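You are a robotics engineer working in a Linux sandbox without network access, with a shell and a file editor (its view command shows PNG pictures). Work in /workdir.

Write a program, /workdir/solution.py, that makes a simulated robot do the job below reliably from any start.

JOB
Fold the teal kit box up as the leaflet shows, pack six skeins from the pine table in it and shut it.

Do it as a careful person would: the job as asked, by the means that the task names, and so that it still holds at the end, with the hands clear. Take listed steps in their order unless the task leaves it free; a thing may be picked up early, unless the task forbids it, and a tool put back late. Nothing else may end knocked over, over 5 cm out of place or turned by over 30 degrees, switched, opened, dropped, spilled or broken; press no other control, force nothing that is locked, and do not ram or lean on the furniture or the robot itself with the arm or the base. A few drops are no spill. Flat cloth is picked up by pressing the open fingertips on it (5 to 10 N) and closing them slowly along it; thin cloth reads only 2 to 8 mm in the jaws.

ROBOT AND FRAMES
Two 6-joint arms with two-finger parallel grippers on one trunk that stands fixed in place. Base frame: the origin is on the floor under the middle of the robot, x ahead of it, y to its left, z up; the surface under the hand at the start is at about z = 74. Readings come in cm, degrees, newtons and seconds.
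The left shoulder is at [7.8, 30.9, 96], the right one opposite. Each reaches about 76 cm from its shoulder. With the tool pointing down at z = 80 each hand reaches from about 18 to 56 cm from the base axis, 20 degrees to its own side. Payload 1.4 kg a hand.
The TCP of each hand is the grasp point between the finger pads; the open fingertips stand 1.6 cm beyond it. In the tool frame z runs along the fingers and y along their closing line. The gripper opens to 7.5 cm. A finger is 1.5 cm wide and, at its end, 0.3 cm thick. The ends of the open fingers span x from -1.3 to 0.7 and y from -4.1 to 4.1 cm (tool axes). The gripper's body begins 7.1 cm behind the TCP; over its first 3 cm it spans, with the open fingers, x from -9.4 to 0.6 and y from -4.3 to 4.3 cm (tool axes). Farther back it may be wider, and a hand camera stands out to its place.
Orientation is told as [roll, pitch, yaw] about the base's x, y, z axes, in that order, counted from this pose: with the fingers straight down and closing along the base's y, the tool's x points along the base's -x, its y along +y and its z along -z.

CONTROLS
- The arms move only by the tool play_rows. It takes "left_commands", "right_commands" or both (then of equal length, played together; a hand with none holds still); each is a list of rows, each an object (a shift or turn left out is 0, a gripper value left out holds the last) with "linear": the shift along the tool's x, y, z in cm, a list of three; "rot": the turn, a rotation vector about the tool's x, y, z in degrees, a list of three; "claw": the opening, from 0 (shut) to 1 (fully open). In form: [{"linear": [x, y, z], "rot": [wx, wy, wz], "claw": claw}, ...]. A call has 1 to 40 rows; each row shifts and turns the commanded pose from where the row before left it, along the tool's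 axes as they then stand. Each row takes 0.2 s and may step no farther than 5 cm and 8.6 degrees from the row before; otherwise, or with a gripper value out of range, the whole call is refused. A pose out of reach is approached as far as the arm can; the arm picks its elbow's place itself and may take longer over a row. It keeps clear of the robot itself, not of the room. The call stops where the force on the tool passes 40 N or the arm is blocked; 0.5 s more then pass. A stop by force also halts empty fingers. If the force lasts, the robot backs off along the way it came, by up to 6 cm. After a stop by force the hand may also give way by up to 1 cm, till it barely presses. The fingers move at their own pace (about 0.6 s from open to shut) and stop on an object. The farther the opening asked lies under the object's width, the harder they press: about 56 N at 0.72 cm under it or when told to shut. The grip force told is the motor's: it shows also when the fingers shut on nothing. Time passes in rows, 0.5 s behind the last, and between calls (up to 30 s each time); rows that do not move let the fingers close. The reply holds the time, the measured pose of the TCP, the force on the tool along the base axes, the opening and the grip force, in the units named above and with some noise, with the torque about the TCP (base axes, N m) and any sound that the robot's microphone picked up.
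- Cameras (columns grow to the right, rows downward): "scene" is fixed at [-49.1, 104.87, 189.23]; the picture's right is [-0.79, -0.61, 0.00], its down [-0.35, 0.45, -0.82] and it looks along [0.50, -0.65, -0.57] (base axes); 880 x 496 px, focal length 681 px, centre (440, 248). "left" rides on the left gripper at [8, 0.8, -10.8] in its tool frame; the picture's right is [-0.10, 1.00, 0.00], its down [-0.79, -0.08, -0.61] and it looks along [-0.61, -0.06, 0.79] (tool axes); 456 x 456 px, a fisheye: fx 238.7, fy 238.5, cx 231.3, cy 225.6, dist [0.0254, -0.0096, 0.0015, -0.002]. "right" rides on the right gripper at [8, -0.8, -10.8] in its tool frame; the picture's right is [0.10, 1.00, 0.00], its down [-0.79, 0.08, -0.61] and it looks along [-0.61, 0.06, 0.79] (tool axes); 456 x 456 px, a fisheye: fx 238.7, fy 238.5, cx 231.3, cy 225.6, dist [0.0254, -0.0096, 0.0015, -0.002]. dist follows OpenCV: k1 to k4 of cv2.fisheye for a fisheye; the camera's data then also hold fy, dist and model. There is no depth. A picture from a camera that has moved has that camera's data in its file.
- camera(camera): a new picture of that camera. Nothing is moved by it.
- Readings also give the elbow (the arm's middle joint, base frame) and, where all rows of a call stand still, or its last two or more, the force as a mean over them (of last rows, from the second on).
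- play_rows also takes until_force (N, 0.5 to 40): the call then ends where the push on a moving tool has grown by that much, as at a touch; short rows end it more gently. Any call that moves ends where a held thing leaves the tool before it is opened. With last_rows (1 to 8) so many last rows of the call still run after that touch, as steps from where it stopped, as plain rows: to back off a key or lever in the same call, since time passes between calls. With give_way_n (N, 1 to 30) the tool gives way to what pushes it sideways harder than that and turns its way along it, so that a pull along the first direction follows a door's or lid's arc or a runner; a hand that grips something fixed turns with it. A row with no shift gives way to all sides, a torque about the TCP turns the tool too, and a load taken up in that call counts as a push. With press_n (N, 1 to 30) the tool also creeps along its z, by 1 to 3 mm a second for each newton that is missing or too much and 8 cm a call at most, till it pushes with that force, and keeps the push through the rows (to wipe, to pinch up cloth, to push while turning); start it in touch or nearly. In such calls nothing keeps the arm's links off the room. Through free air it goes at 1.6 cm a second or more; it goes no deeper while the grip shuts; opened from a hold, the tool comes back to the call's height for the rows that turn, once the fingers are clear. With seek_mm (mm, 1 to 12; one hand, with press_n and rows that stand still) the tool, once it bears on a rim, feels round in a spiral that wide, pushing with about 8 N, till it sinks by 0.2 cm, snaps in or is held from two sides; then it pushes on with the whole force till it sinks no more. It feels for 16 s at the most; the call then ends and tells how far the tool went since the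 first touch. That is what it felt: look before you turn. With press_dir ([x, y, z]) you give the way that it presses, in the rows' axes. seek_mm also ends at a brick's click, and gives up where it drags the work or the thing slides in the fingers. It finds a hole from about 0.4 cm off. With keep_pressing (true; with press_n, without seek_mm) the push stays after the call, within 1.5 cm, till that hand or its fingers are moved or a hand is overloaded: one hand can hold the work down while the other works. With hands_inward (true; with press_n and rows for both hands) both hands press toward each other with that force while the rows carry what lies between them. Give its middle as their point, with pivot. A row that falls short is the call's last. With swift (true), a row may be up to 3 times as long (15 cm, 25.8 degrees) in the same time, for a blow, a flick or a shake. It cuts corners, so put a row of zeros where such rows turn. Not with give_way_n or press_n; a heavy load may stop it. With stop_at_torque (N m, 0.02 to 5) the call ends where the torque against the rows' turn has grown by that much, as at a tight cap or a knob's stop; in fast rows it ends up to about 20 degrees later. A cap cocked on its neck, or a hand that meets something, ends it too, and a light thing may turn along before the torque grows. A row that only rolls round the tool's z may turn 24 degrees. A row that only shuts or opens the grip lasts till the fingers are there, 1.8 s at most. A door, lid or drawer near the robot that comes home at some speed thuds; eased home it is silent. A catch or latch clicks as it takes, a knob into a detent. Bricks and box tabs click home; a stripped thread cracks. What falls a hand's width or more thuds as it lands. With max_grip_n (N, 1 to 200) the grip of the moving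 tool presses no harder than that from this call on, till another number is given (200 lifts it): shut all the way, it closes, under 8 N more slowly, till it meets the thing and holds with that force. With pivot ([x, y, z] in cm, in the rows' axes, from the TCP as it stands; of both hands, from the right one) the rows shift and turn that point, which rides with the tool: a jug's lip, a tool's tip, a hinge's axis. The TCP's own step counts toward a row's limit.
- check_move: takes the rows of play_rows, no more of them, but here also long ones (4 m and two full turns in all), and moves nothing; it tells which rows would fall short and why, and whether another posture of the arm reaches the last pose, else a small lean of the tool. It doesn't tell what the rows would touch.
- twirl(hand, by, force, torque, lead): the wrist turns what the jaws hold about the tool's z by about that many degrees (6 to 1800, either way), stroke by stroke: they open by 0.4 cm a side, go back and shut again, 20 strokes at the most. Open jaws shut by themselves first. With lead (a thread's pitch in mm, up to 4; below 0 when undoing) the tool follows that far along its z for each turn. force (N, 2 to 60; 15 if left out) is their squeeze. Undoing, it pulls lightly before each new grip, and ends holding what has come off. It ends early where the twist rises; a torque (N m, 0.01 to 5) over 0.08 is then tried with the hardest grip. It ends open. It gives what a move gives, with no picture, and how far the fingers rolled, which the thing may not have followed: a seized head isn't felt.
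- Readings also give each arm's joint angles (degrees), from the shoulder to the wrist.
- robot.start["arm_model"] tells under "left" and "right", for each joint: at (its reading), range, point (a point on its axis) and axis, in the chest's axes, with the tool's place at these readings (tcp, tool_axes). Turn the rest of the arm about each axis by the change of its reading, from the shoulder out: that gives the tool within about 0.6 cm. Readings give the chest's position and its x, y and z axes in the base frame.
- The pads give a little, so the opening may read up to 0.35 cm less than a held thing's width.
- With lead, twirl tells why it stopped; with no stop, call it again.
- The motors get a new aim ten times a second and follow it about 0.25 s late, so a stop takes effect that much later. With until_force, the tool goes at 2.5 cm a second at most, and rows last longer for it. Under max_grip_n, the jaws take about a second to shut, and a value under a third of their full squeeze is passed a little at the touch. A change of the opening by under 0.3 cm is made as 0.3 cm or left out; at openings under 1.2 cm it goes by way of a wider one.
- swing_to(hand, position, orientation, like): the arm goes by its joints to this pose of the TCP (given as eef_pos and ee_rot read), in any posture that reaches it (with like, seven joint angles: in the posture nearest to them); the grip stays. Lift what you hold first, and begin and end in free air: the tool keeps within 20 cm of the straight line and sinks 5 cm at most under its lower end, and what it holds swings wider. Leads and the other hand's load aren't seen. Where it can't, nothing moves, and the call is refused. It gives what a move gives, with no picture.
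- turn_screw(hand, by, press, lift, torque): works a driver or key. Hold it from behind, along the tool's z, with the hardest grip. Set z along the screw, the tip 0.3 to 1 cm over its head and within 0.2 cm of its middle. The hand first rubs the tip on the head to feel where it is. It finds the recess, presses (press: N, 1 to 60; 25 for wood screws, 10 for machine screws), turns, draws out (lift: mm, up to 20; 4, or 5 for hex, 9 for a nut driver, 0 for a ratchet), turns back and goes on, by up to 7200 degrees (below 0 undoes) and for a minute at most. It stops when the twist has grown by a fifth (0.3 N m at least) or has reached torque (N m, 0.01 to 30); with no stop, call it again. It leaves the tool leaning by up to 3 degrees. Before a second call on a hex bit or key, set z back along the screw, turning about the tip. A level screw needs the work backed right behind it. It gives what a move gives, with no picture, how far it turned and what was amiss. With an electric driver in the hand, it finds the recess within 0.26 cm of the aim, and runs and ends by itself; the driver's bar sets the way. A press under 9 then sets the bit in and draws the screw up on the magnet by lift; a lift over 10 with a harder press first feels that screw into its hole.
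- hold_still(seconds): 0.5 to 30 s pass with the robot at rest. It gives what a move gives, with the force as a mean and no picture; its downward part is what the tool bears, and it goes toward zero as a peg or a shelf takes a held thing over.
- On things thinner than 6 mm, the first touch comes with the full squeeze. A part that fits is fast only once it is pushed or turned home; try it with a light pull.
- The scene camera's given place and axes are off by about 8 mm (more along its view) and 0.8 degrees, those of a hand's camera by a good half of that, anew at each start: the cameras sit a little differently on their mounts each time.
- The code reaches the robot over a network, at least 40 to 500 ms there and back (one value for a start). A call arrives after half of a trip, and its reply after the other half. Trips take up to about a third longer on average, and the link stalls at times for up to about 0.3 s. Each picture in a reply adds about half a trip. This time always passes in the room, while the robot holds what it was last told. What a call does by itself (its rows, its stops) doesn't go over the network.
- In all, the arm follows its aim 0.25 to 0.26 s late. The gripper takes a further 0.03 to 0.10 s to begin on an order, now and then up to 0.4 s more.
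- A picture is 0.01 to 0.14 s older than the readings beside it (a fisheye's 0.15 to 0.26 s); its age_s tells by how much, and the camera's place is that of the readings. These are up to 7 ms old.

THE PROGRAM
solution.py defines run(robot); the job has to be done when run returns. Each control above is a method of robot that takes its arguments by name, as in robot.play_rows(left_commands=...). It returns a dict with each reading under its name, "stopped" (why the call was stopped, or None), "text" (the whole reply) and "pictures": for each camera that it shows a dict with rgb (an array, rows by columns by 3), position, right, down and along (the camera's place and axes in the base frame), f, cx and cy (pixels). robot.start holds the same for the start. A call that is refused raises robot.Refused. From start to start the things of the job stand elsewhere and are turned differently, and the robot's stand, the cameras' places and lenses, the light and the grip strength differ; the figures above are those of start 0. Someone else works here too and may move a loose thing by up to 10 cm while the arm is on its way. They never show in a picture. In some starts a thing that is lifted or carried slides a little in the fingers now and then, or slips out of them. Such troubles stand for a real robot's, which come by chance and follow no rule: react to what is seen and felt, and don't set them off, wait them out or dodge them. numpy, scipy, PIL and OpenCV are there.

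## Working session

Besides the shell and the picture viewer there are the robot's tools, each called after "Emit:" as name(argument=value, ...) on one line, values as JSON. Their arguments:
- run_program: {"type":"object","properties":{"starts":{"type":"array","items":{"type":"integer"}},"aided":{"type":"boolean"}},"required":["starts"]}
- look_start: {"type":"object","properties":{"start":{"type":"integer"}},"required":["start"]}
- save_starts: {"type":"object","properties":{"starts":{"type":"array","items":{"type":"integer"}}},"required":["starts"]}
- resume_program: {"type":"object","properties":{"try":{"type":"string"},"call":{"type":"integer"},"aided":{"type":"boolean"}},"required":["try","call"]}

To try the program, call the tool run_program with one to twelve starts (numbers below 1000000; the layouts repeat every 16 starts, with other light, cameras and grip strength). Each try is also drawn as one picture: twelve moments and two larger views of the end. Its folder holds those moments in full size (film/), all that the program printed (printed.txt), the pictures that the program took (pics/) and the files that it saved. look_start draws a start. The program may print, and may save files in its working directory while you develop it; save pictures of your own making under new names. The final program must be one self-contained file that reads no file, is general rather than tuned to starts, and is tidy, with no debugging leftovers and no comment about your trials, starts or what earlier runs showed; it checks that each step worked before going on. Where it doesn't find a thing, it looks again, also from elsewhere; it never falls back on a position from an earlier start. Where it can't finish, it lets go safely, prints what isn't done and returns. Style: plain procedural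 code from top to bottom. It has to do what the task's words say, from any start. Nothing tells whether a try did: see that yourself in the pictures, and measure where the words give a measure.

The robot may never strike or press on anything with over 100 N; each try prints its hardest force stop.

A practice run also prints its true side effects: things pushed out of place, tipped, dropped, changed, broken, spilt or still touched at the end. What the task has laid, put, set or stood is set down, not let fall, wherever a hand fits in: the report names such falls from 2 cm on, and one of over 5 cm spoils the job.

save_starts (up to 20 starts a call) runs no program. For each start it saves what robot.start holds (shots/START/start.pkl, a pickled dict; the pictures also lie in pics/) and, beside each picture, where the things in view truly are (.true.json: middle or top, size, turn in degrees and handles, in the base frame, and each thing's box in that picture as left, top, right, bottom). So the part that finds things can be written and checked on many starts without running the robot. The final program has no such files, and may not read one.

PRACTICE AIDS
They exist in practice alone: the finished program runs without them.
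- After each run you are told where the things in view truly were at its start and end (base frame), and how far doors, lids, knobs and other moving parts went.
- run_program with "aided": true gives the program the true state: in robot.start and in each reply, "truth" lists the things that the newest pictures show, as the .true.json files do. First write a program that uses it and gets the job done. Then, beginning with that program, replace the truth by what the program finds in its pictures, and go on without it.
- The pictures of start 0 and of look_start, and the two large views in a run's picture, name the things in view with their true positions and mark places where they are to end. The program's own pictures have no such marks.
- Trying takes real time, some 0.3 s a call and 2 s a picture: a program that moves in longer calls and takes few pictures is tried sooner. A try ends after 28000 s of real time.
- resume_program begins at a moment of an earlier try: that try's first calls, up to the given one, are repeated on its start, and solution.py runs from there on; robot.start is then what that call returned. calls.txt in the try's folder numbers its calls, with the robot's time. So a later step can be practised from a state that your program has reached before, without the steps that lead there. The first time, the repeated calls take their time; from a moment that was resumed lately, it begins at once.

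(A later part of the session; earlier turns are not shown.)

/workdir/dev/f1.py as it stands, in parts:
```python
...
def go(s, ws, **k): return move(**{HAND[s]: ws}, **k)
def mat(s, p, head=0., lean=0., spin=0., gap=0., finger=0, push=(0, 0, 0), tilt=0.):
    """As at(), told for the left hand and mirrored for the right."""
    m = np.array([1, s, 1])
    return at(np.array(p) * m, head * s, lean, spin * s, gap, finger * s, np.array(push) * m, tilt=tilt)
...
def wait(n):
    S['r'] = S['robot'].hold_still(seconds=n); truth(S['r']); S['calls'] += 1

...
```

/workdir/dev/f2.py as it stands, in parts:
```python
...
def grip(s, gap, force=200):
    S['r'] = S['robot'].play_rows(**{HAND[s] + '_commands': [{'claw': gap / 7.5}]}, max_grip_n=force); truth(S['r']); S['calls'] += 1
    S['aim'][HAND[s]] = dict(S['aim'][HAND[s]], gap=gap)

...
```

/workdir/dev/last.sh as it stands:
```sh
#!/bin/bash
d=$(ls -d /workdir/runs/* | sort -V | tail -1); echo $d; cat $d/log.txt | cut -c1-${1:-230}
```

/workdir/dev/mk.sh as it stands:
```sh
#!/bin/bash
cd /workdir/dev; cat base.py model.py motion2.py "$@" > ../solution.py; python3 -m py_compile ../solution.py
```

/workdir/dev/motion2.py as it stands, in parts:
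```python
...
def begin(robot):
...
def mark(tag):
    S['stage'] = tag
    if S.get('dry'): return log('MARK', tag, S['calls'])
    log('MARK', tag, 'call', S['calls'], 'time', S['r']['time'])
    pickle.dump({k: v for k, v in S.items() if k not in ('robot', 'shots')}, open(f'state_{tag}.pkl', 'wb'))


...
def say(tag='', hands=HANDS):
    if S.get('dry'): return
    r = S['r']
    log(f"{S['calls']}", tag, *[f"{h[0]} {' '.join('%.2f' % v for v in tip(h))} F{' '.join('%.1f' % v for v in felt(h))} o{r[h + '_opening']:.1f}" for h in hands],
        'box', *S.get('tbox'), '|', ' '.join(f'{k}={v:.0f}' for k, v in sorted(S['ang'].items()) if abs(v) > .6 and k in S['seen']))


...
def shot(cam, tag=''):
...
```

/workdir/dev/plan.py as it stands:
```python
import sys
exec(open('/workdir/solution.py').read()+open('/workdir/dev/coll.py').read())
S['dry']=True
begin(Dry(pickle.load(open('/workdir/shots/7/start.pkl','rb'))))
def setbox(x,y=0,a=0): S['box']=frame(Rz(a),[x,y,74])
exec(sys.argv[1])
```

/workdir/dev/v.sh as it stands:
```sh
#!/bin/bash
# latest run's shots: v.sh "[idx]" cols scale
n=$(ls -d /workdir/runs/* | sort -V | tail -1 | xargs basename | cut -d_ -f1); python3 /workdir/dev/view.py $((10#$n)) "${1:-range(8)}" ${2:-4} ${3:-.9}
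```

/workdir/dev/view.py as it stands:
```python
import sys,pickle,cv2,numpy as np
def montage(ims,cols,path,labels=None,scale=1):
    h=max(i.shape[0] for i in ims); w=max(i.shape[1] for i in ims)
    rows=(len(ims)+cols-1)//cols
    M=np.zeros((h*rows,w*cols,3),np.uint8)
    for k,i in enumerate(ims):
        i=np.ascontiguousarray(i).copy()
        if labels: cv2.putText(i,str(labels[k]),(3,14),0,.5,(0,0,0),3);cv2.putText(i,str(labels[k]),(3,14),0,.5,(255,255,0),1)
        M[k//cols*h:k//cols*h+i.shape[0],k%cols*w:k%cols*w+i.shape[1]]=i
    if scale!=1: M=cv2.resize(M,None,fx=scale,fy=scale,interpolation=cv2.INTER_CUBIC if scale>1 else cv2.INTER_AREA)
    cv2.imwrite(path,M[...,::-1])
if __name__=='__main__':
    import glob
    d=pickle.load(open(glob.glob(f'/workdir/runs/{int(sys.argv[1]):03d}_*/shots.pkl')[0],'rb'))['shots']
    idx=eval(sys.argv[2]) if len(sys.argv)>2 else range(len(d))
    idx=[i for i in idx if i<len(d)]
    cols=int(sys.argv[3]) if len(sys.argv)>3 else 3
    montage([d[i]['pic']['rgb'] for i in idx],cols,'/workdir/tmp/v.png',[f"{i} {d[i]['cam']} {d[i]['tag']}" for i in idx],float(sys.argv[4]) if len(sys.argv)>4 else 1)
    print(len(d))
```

Emit:
resume_program(try="038_start7", call=88, aided=true)

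```text
start 7: the program ran to its end; ended at 199 s after 13 calls; force stops 0; side effects: kit box is still touched; kit box inner is still touched; picture: runs/039_start7/film.png
truly, at the start (base frame, cm): teal kit box middle [38.8, 3.0, 74.1], turned -88.0 degrees; skein middle [23.3, -20.6, 75.3], turned -82.0 degrees; teal kit box inside top [39.0, 3.0, 74.3], turned -88.0 degrees; skein middle [47.6, 26.2, 75.3], turned -132.0 degrees; skein middle [30.4, 23.2, 75.3], turned -168.0 degrees; skein middle [47.4, -24.0, 75.3], turned 50.0 degrees; skein middle [39.3, 24.1, 75.3], turned -139.0 degrees; skein middle [30.8, -19.7, 75.3], turned -31.0 degrees; teal kit box right front ear middle [29.7, -9.3, 74.1], turned to -0.0 degrees (shut 90.0, open 0.0); teal kit box right side middle [39.2, -9.0, 74.1], turned to 0.0 degrees (shut 90.0, open 0.0); teal kit box left side middle [38.5, 15.0, 74.1], turned to 0.0 degrees (shut 90.0, open 0.0); teal kit box left front ear middle [29.0, 14.7, 74.1], turned to -0.0 degrees (shut 90.0, open 0.0); teal kit box front wall middle [29.5, 2.7, 74.1], turned to -0.0 degrees (shut 90.0, open 0.0); teal kit box wall top middle [26.8, 2.7, 74.1], turned to -0.0 degrees (shut 90.0, open 0.0); teal kit box inner wall middle [24.2, 2.6, 74.1], turned to -0.0 degrees (shut 90.0, open 0.0); teal kit box right back ear middle [48.4, -8.7, 74.1], turned to 0.0 degrees (shut 90.0, open 0.0)
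truly, at the end (base frame, cm): teal kit box middle [38.9, 2.7, 74.1], turned -88.0 degrees; teal kit box inside top [39.1, 2.7, 74.3], turned -88.0 degrees; skein middle [47.6, 26.2, 75.3], turned -132.0 degrees; skein middle [30.4, 23.2, 75.3], turned -168.0 degrees; skein middle [47.4, -24.0, 75.3], turned 50.0 degrees; skein middle [39.2, 24.3, 75.3], turned -138.0 degrees; skein middle [30.8, -19.7, 75.3], turned -31.0 degrees; teal kit box right front ear middle [32.5, -4.2, 76.6], turned to 89.4 degrees (shut 90.0, open 0.0); teal kit box wall top middle [32.1, 2.5, 79.0], turned to 69.8 degrees (shut 90.0, open 0.0); teal kit box inner wall middle [33.6, 2.6, 77.1], turned to 81.3 degrees (shut 90.0, open 0.0); teal kit box front wall middle [31.9, 2.5, 76.5], turned to 87.0 degrees (shut 90.0, open 0.0); teal kit box back wall middle [48.2, 3.0, 74.2], turned to 0.3 degrees (shut 90.0, open 0.0); teal kit box left back ear middle [47.6, 13.7, 76.5], turned to -21.2 degrees (shut 90.0, open 0.0); teal kit box left side middle [38.6, 12.4, 76.5], turned to 88.9 degrees (shut 90.0, open 0.0); teal kit box right side middle [39.2, -7.0, 76.5], turned to 88.9 degrees (shut 90.0, open 0.0); teal kit box left front ear middle [32.1, 9.3, 76.6], turned to 89.4 degrees (shut 90.0, open 0.0)
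truly, parts that move: teal kit box right front ear turns from 90 (shut) to 0 (open) degrees: -0 at the start, -0 to 91.6 on the way, 89.4 at the end; teal kit box right side turns from 90 (shut) to 0 (open) degrees: 0 at the start, 0 to 90.2 on the way, 88.9 at the end; teal kit box left side turns from 90 (shut) to 0 (open) degrees: 0 at the start, 0 to 90.2 on the way, 88.9 at the end; teal kit box left front ear turns from 90 (shut) to 0 (open) degrees: -0 at the start, -0 to 89.6 on the way, 89.4 at the end; teal kit box front wall turns from 90 (shut) to 0 (open) degrees: -0 at the start, -0 to 90.6 on the way, 87 at the end; teal kit box wall top turns from 90 (shut) to 0 (open) degrees: -0 at the start, -0 to 98.2 on the way, 69.8 at the end; teal kit box inner wall turns from 90 (shut) to 0 (open) degrees: -0 at the start, -0 to 110.3 on the way, 81.3 at the end; teal kit box right back ear turns from 90 (shut) to 0 (open) degrees: 0 at the start, 0 to 0 on the way, 0 at the end
```

```bash
cd /workdir; dev/last.sh 200; dev/v.sh "range(3)" 3 1.2
```

```text
/workdir/runs/039_start7
resumed /workdir/runs/038_start7/state_shut.pkl
90 (1.8, 33.7) r -6.05 -5.51 2.09 F-0.8 0.6 -1.5 o1.6 box 38.9 2.7 74.2 2.0 1 | back=1 bearL=-21 fearR=90 front=89 inner=83 rim=82 sideL=89 sideR=89
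92 (2.1, 49.6) r -6.10 -5.53 2.25 F-0.8 0.7 -1.0 o1.4 box 38.9 2.7 74.3 2.0 1 | back=2 bearL=-21 fearR=90 front=89 inner=92 rim=77 sideL=89 sideR=89
94 (2.4, 44.3) r -6.26 -5.54 2.38 F-0.6 0.5 -0.1 o0.9 box 38.9 2.7 74.4 2.0 2 | back=2 bearL=-21 fearR=90 front=90 inner=109 rim=70 sideL=89 sideR=89
96 (2.8, 42.0) r -6.32 -5.53 2.36 F-0.9 0.1 2.4 o0.9 box 38.9 2.7 74.4 2.0 2 | back=2 bearL=-21 fearR=90 front=90 inner=110 rim=70 sideL=89 sideR=89
100 open r -6.10 -5.42 2.31 F-0.7 0.2 -0.2 o3.0 box 38.9 2.7 74.1 2.0 0 | bearL=-21 fearL=89 front=87 inner=81 rim=70 sideL=89 sideR=89
3
```

View /workdir/tmp/v.png

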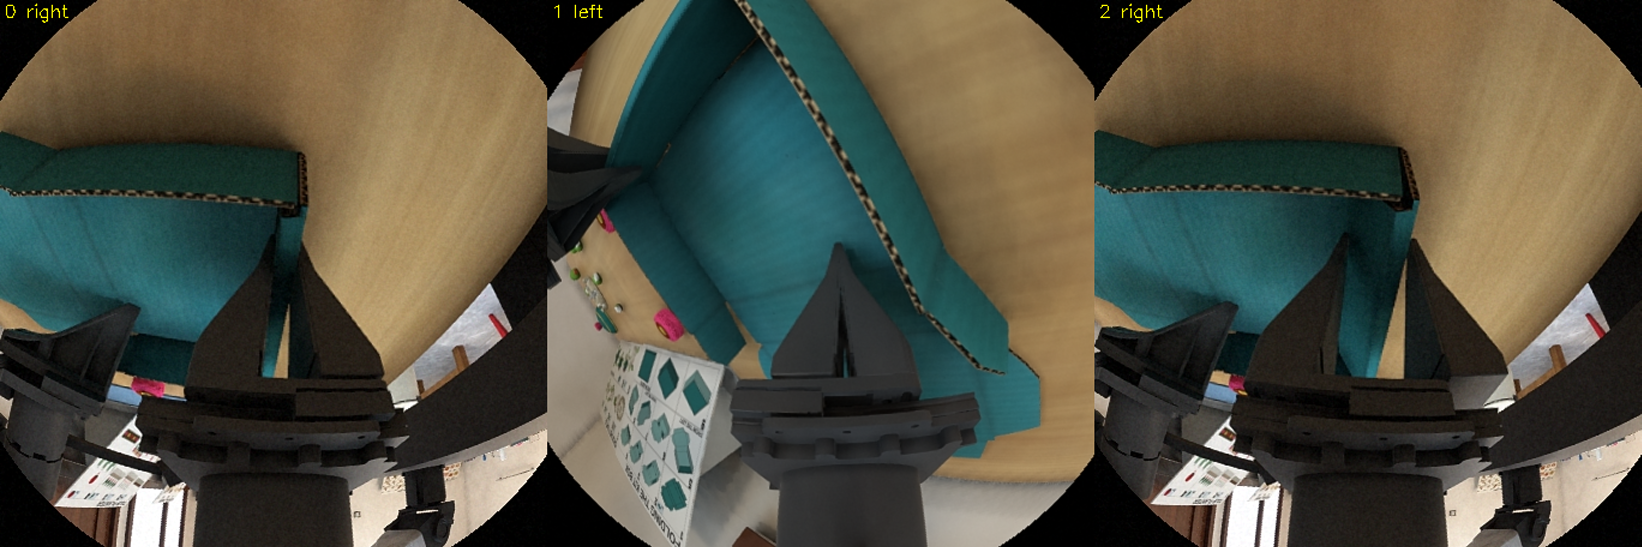

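```bash
cd /workdir/dev; cat > e8.py <<'EOF'

def run(robot):
    begin(robot)
    s = -1; H = ['right']; y = 5.5
    t = lambda x, z, f=(0, 0), gap=0., lean=0, finger=0: mat(s, [x, y, z], 0, lean, -90, gap, finger, [f[0], 0, f[1]], -10)
    go(s, t(-6.55, 2.2, (0, 4)), speed=3); wait(1); say('lift', H); mark('lifted')
    for f in (5, 12, 20):
        go(s, t(-6.55, 2.0, (0, -f)), speed=3); say(f, H)
    grip(s, 0, 15); say('light', H)
    go(s, t(-6.55, 1.8, (0, -20)), speed=3); wait(1); say('push', H)
    go(s, t(-6.55, 1.8), speed=3)
    go(s, t(-6.55, 1.8, gap=3), speed=3); wait(1); say('open', H)
    go(s, t(-6.55, 10, gap=3)); say('free', H); shot('right'); shot('left'); mark('locked')
EOF
./mk.sh f1.py f2.py f3.py f4.py e8.py
```

```text
(no output)
```

Emit:
resume_program(try="038_start7", call=88, aided=true)

```text
start 7: the program ran to its end; ended at 201 s after 14 calls; force stops 0; side effects: kit box is still touched; picture: runs/040_start7/film.png
truly, at the start (base frame, cm): teal kit box middle [38.8, 3.0, 74.1], turned -88.0 degrees; skein middle [23.3, -20.6, 75.3], turned -82.0 degrees; teal kit box inside top [39.0, 3.0, 74.3], turned -88.0 degrees; skein middle [47.6, 26.2, 75.3], turned -132.0 degrees; skein middle [30.4, 23.2, 75.3], turned -168.0 degrees; skein middle [47.4, -24.0, 75.3], turned 50.0 degrees; skein middle [39.3, 24.1, 75.3], turned -139.0 degrees; skein middle [30.8, -19.7, 75.3], turned -31.0 degrees; teal kit box right front ear middle [29.7, -9.3, 74.1], turned to -0.0 degrees (shut 90.0, open 0.0); teal kit box right side middle [39.2, -9.0, 74.1], turned to 0.0 degrees (shut 90.0, open 0.0); teal kit box left side middle [38.5, 15.0, 74.1], turned to 0.0 degrees (shut 90.0, open 0.0); teal kit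 box left front ear middle [29.0, 14.7, 74.1], turned to -0.0 degrees (shut 90.0, open 0.0); teal kit box front wall middle [29.5, 2.7, 74.1], turned to -0.0 degrees (shut 90.0, open 0.0); teal kit box wall top middle [26.8, 2.7, 74.1], turned to -0.0 degrees (shut 90.0, open 0.0); teal kit box inner wall middle [24.2, 2.6, 74.1], turned to -0.0 degrees (shut 90.0, open 0.0); teal kit box right back ear middle [48.4, -8.7, 74.1], turned to 0.0 degrees (shut 90.0, open 0.0)
truly, at the end (base frame, cm): teal kit box middle [38.9, 2.7, 74.1], turned -88.0 degrees; skein middle [23.3, -20.6, 75.3], turned -82.0 degrees; teal kit box inside top [39.1, 2.7, 74.3], turned -88.0 degrees; skein middle [47.6, 26.2, 75.3], turned -132.0 degrees; skein middle [30.4, 23.2, 75.3], turned -168.0 degrees; skein middle [47.4, -24.0, 75.3], turned 50.0 degrees; skein middle [39.2, 24.3, 75.3], turned -138.0 degrees; skein middle [30.8, -19.7, 75.3], turned -31.0 degrees; teal kit box back wall middle [48.2, 3.0, 74.2], turned to 0.5 degrees (shut 90.0, open 0.0); teal kit box left back ear middle [47.6, 13.7, 76.5], turned to -21.2 degrees (shut 90.0, open 0.0); teal kit box left side middle [38.6, 12.4, 76.5], turned to 88.9 degrees (shut 90.0, open 0.0); teal kit box wall top middle [32.3, 2.5, 78.9], turned to 80.2 degrees (shut 90.0, open 0.0); teal kit box inner wall middle [32.7, 2.5, 76.7], turned to 98.8 degrees (shut 90.0, open 0.0); teal kit box front wall middle [32.0, 2.5, 76.5], turned to 89.5 degrees (shut 90.0, open 0.0); teal kit box right side middle [39.3, -7.0, 76.5], turned to 89.0 degrees (shut 90.0, open 0.0); teal kit box left front ear middle [32.1, 9.3, 76.6], turned to 89.6 degrees (shut 90.0, open 0.0)
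truly, parts that move: teal kit box right front ear turns from 90 (shut) to 0 (open) degrees: -0 at the start, -0 to -0 on the way, -0 at the end; teal kit box right side turns from 90 (shut) to 0 (open) degrees: 0 at the start, 0 to 89.8 on the way, 89 at the end; teal kit box left side turns from 90 (shut) to 0 (open) degrees: 0 at the start, 0 to 89.8 on the way, 88.9 at the end; teal kit box left front ear turns from 90 (shut) to 0 (open) degrees: -0 at the start, -0 to 89.6 on the way, 89.6 at the end; teal kit box front wall turns from 90 (shut) to 0 (open) degrees: -0 at the start, -0 to 90 on the way, 89.5 at the end; teal kit box wall top turns from 90 (shut) to 0 (open) degrees: -0 at the start, -0 to 85.6 on the way, 80.2 at the end; teal kit box inner wall turns from 90 (shut) to 0 (open) degrees: -0 at the start, -0 to 110.6 on the way, 98.8 at the end; teal kit box right back ear turns from 90 (shut) to 0 (open) degrees: 0 at the start, 0 to 0 on the way, 0 at the end
```

```bash
cd /workdir; dev/last.sh 200
```

```text
/workdir/runs/040_start7
resumed /workdir/runs/038_start7/state_shut.pkl
90 lift r -6.08 -5.53 2.75 F-0.7 0.8 1.4 o1.1 box 39.0 2.7 74.6 2.0 3 | back=4 bearL=-21 fearL=90 front=89 inner=102 rim=72 sideL=89 sideR=89
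MARK lifted call 90 time 187.9
91 5 r -6.29 -5.52 2.11 F-0.5 0.5 -5.6 o1.1 box 38.9 2.7 74.3 2.0 1 | back=1 bearL=-21 fearL=90 front=90 inner=103 rim=70 sideL=89 sideR=89
92 12 r -6.53 -5.56 1.79 F-0.2 0.2 -10.9 o0.8 box 38.9 2.7 74.1 2.0 0 | bearL=-21 fearL=90 front=90 inner=111 rim=69 sideL=89 sideR=89
93 20 r -6.59 -5.57 1.74 F0.2 0.2 -18.9 o0.8 box 38.9 2.7 74.1 2.0 0 | bearL=-21 fearL=90 front=90 inner=111 rim=70 sideL=89 sideR=89
94 light r -6.60 -5.55 1.69 F0.1 0.1 -18.4 o0.9 box 38.9 2.7 74.1 2.0 0 | bearL=-21 fearL=90 front=90 inner=106 rim=74 sideL=89 sideR=89
TEXT ['heard: click, click']
96 push r -6.61 -5.57 1.57 F0.3 0.2 -19.7 o0.9 box 38.9 2.7 74.1 2.0 0 | bearL=-21 fearL=90 front=90 inner=100 rim=80 sideL=89 sideR=89
99 open r -6.41 -5.36 1.70 F-0.3 0.0 -0.3 o3.0 box 38.9 2.7 74.1 2.0 0 | bearL=-21 fearL=90 front=90 inner=99 rim=80 sideL=89 sideR=89
100 free r -6.38 -5.43 10.02 F0.1 0.4 -0.8 o3.0 box 38.9 2.7 74.1 2.0 0 | bearL=-21 fearL=90 front=90 inner=99 rim=80 sideL=89 sideR=89
MARK locked call 102 time 200.9
```

```bash
cd /workdir/dev
python3 plan.py "
print(S['arm']['left']['range'])
def ok(h,w):
    best=None
    for q0 in (None,[0,50,70,40,90,0]):
        q,e=ik(S['arm'][h],w['T']@frame(p=-TIP),q0)
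        if best is None or e<best[1]: best=(q,e)
    q,e=best; lim=np.minimum(q-S['arm'][h]['range'][:,0],S['arm'][h]['range'][:,1]-q)
    X=spheres(h,q,w['gap']); Y=X[X[:,4]>0]
    plat=(np.linalg.norm(np.maximum(np.abs(X[:,:3]-[0,0,87.5])-[15,38,2.5],0),axis=1)-X[:,3]).min()
    return 'X' if e>.1 else 'j%d:%.0f t%.0f p%.0f'%(lim.argmin()+1,lim.min(),(Y[:,2]-Y[:,3]-74).min(),plat)
for t0 in (-30,-40):
  for x in (24,28,32,36,40,44):
    setbox(x); p=mat(1,[3,9.75,2.2],0,0,0,0,tilt=t0)
    print(t0,x,[ok('left',turned(p,[0,1,0],b,[6.9,0,0])) for b in (0,20,40,60,70,80,90)])
"
```

```text
[[-148.  173.]
 [ -88.  118.]
 [   2.  175.]
 [ -88.   88.]
 [   2.  178.]
 [-118.  118.]]
-30 24 ['j3:31 t7 p-2', 'j3:49 t12 p-1', 'j4:39 t11 p6', 'j4:13 t8 p13', 'X', 'X', 'X']
-30 28 ['j3:37 t7 p-1', 'j3:57 t12 p3', 'j4:34 t11 p9', 'j4:4 t8 p17', 'X', 'X', 'X']
-30 32 ['j3:43 t7 p3', 'j4:57 t12 p7', 'j4:28 t11 p13', 'X', 'X', 'X', 'X']
-30 36 ['j3:51 t7 p7', 'j4:53 t12 p11', 'j4:20 t11 p17', 'X', 'X', 'X', 'X']
-30 40 ['j3:60 t7 p10', 'j4:48 t12 p15', 'j4:7 t11 p18', 'X', 'X', 'X', 'X']
-30 44 ['j3:70 t7 p14', 'j4:41 t12 p19', 'X', 'X', 'X', 'X', 'X']
-40 24 ['j3:25 t4 p0', 'j3:41 t10 p-3', 'j4:50 t13 p3', 'j4:25 t10 p10', 'j4:12 t8 p14', 'X', 'X']
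-40 28 ['j3:29 t4 p1', 'j3:48 t10 p1', 'j4:46 t13 p7', 'j4:18 t10 p14', 'j4:1 t8 p17', 'X', 'X']
-40 32 ['j3:35 t4 p3', 'j3:55 t10 p5', 'j4:41 t13 p11', 'j4:9 t10 p18', 'X', 'X', 'X']
-40 36 ['j3:42 t4 p6', 'j3:65 t10 p9', 'j4:35 t13 p15', 'X', 'X', 'X', 'X']
-40 40 ['j3:50 t4 p10', 'j4:63 t10 p13', 'j4:28 t13 p19', 'X', 'X', 'X', 'X']
-40 44 ['j3:59 t4 p14', 'j4:58 t10 p17', 'j4:16 t13 p18', 'X', 'X', 'X', 'X']
```

```bash
cd /workdir; ls; ls dev
```

```text
__pycache__
dev
pics
runs
shots
solution.py
start0
tmp
base.py
calfit.py
coll.py
dry.py
e1.py
e2.py
e3.py
e4.py
e5.py
e6.py
e7.py
e8.py
f1.py
f2.py
f3.py
f4.py
fitflat.py
geo.py
kfit.py
last.sh
log.txt
mk.sh
model.py
motion0.py
motion1.py
motion2.py
plan.py
prof.py
shots.pkl
state_front.pkl
state_half.pkl
state_rolled.pkl
tips.py
v.sh
view.py
```

```bash
cd /workdir/dev; cat base.py model.py
```

```text
import pickle, time
import numpy as np
import cv2
from scipy.spatial.transform import Rotation as Rot

HANDS = ('left', 'right')
DOWN = np.diag([-1., 1., -1.])
TABLE = 74.0
S = {}          # run state


def rot(axis, deg):
    axis = np.asarray(axis, float)
    return Rot.from_rotvec(axis / np.linalg.norm(axis) * deg, degrees=True).as_matrix()


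def Rx(a): return rot([1, 0, 0], a)
def Ry(a): return rot([0, 1, 0], a)
def Rz(a): return rot([0, 0, 1], a)


def frame(R=np.eye(3), p=(0, 0, 0)):
    T = np.eye(4)
    T[:3, :3] = R
    T[:3, 3] = p
    return T


def inv(T):
    return frame(T[:3, :3].T, -T[:3, :3].T @ T[:3, 3])


def apply(T, p):
    return np.asarray(p, float) @ T[:3, :3].T + T[:3, 3]


def rotvec(R):
    return Rot.from_matrix(R).as_rotvec(degrees=True)


def from_rotvec(v):
    return Rot.from_rotvec(v, degrees=True).as_matrix()


def read_pose(r, h):
    return frame(Rot.from_euler('xyz', r[h + '_ee_rot'], degrees=True).as_matrix() @ DOWN, r[h + '_eef_pos'])


def joints(r, h):
    return np.array(r[h + '_joint angles'], float)[[0, 1, 3, 4, 5, 6]]


def arm_of(start, h):
    m = start['arm_model'][h]
    k = [0, 1, 3, 4, 5, 6]
    chest = frame(np.array(start['chest axes']).T, start['chest position'])
    axes = np.array(m['axis'])[k] @ chest[:3, :3].T
    return dict(at=np.array(m['at'])[k], range=np.array(m['range'])[k], point=apply(chest, np.array(m['point'])[k]),
                axis=axes / np.linalg.norm(axes, axis=1)[:, None],
                tool=chest @ frame(Rot.from_matrix(np.array(m['tool_axes']).T).as_matrix(), m['tcp']))


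def fk(arm, q, full=False):
    T = np.eye(4)
    pts, axs, Ts = [], [], []
    for a, p, d in zip(arm['axis'], arm['point'], np.radians(np.asarray(q) - arm['at'])):
        pts.append(apply(T, p))
        axs.append(T[:3, :3] @ a)
        R = cv2.Rodrigues(a * d)[0]
        T = T @ frame(R, p - R @ p)
        Ts.append(T)
    T = T @ arm['tool']
    return (T, np.array(pts), np.array(axs)) if full else T


def jacobian(arm, q):
    T, pts, axs = fk(arm, q, True)
    return T, np.vstack([np.cross(axs, T[:3, 3] - pts).T, axs.T])


def ik(arm, goal, q=None, steps=60):
    q = np.array(arm['at'] if q is None else q, float)
    W = np.array([1, 1, 1, 20, 20, 20.])
    for _ in range(steps):
        T, J = jacobian(arm, q)
        e = np.r_[goal[:3, 3] - T[:3, 3], np.radians(rotvec(goal[:3, :3] @ T[:3, :3].T))] * W
        if np.linalg.norm(e) < 0.01:
            break
        J = J * W[:, None]
        dq = np.degrees(np.linalg.solve(J.T @ J + 0.5 * np.eye(6), J.T @ e))
        q = np.clip(q + dq * min(1, 20 / np.abs(dq).max()), arm['range'][:, 0], arm['range'][:, 1])
    return q, np.linalg.norm(e)


def blend(A, B, s):
    return frame(A[:3, :3] @ from_rotvec(rotvec(A[:3, :3].T @ B[:3, :3]) * s), A[:3, 3] + (B[:3, 3] - A[:3, 3]) * s)


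def cam_frame(pic):
    return frame(Rot.from_matrix(np.array([pic['right'], pic['down'], pic['along']]).T).as_matrix(), pic['position'])


def project(pic, P):
    """Pixels of points given in the camera's axes."""
    P = np.asarray(P, float)
    if 'dist' not in pic:
        return P[..., :2] / P[..., 2:] * pic['f'] + [pic['cx'], pic['cy']]
    r = np.hypot(P[..., 0], P[..., 1]) + 1e-9
    t = np.arctan2(r, P[..., 2])
    k = pic['dist']
    td = t * (1 + k[0] * t**2 + k[1] * t**4 + k[2] * t**6 + k[3] * t**8)
    return P[..., :2] * (td / r)[..., None] * [pic['f'], pic['fy']] + [pic['cx'], pic['cy']]


def rays(pic, uv):
    """Unit rays in the camera's axes."""
    uv = np.asarray(uv, float)
    xy = (uv - [pic['cx'], pic['cy']]) / [pic['f'], pic.get('fy', pic['f'])]
    if 'dist' not in pic:
        d = np.concatenate([xy, np.ones_like(xy[..., :1])], -1)
        return d / np.linalg.norm(d, axis=-1, keepdims=True)
    td = np.linalg.norm(xy, axis=-1) + 1e-9
    k, t = pic['dist'], td.copy()
    for _ in range(6):
        t = td / (1 + k[0] * t**2 + k[1] * t**4 + k[2] * t**6 + k[3] * t**8)
    return np.concatenate([xy * (np.sin(t) / td)[..., None], np.cos(t)[..., None]], -1)


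# ---------------------------------------------------------------- the card
# Box axes: origin on the table under the middle of the floor panel, x toward the lid, y to the left.
CARD = 0.25


def mirrored(half):
    return half + [(x, -y) for x, y in half[::-1]]


def panel_table():
    """name -> (parent, point on the crease, way from the crease into the panel, outline)."""
    P = {'floor': (None, None, None, mirrored([(-6.9, 9.65), (6.9, 9.65)])),
         'front': ('floor', (-6.9, 0), (-1, 0), mirrored([(-11.6, 9.65), (-6.9, 9.65)])),
         'rim': ('front', (-11.6, 0), (-1, 0), mirrored([(-12.3, 9.35), (-11.6, 9.35)])),
         'inner': ('rim', (-12.3, 0), (-1, 0), mirrored([(-16.75, 3.65), (-17.0, 3.8), (-17.0, 6.8), (-16.75, 6.95), (-16.75, 9.2), (-12.3, 9.35)])),
         'back': ('floor', (6.9, 0), (1, 0), mirrored([(6.9, 9.65), (11.6, 9.65)])),
         'lid': ('back', (11.6, 0), (1, 0), mirrored([(11.6, 9.3), (24.4, 9.3)])),
         'flap': ('lid', (24.4, 0), (1, 0), mirrored([(24.4, 8.7), (28.2, 7.6)]))}
    for s, n in ((1, 'L'), (-1, 'R')):
        def side(points):
            return [(x, s * y) for x, y in points][::s]
        P['side' + n] = ('floor', (0, 9.65 * s), (0, s), side([(-6.55, 14.35), (6.55, 14.35), (6.55, 9.65), (-6.55, 9.65)]))
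        P['fear' + n] = ('side' + n, (-6.55, 0), (-1, 0), side([(-12.4, 13.2), (-10.8, 14.2), (-6.55, 14.2), (-6.55, 9.95), (-12.4, 9.95)]))
        P['bear' + n] = ('side' + n, (6.55, 0), (1, 0), side([(6.55, 14.2), (10.3, 14.2), (11.9, 13.2), (11.9, 9.95), (6.55, 9.95)]))
        P['wing' + n] = ('lid', (0, 9.3 * s), (0, s), side([(12.3, 9.3), (12.3, 9.8), (13.6, 11.4), (16.4, 13.1), (22.3, 13.1), (23.8, 9.7), (23.8, 9.3)]))
    return P


PANELS = panel_table()
CREASES = [n for n in PANELS if n != 'floor']
SLOTS = [[(-6.6, 3.45), (-6.05, 3.45), (-6.05, 7.15), (-6.6, 7.15)], [(-6.6, -7.15), (-6.05, -7.15), (-6.05, -3.45), (-6.6, -3.45)]]


def panel_frames(angles):
    """name -> the transform that takes the flat blank's points to where that panel has them now."""
    F = {'floor': np.eye(4)}
    for n in CREASES:
        parent, at, way, _ = PANELS[n]
        R = cv2.Rodrigues(np.array([way[1], -way[0], 0.]) * np.radians(angles.get(n, 0.)))[0]
        c = np.array([at[0], at[1], CARD / 2])
        F[n] = F[parent] @ frame(R, c - R @ c)
    return F
```

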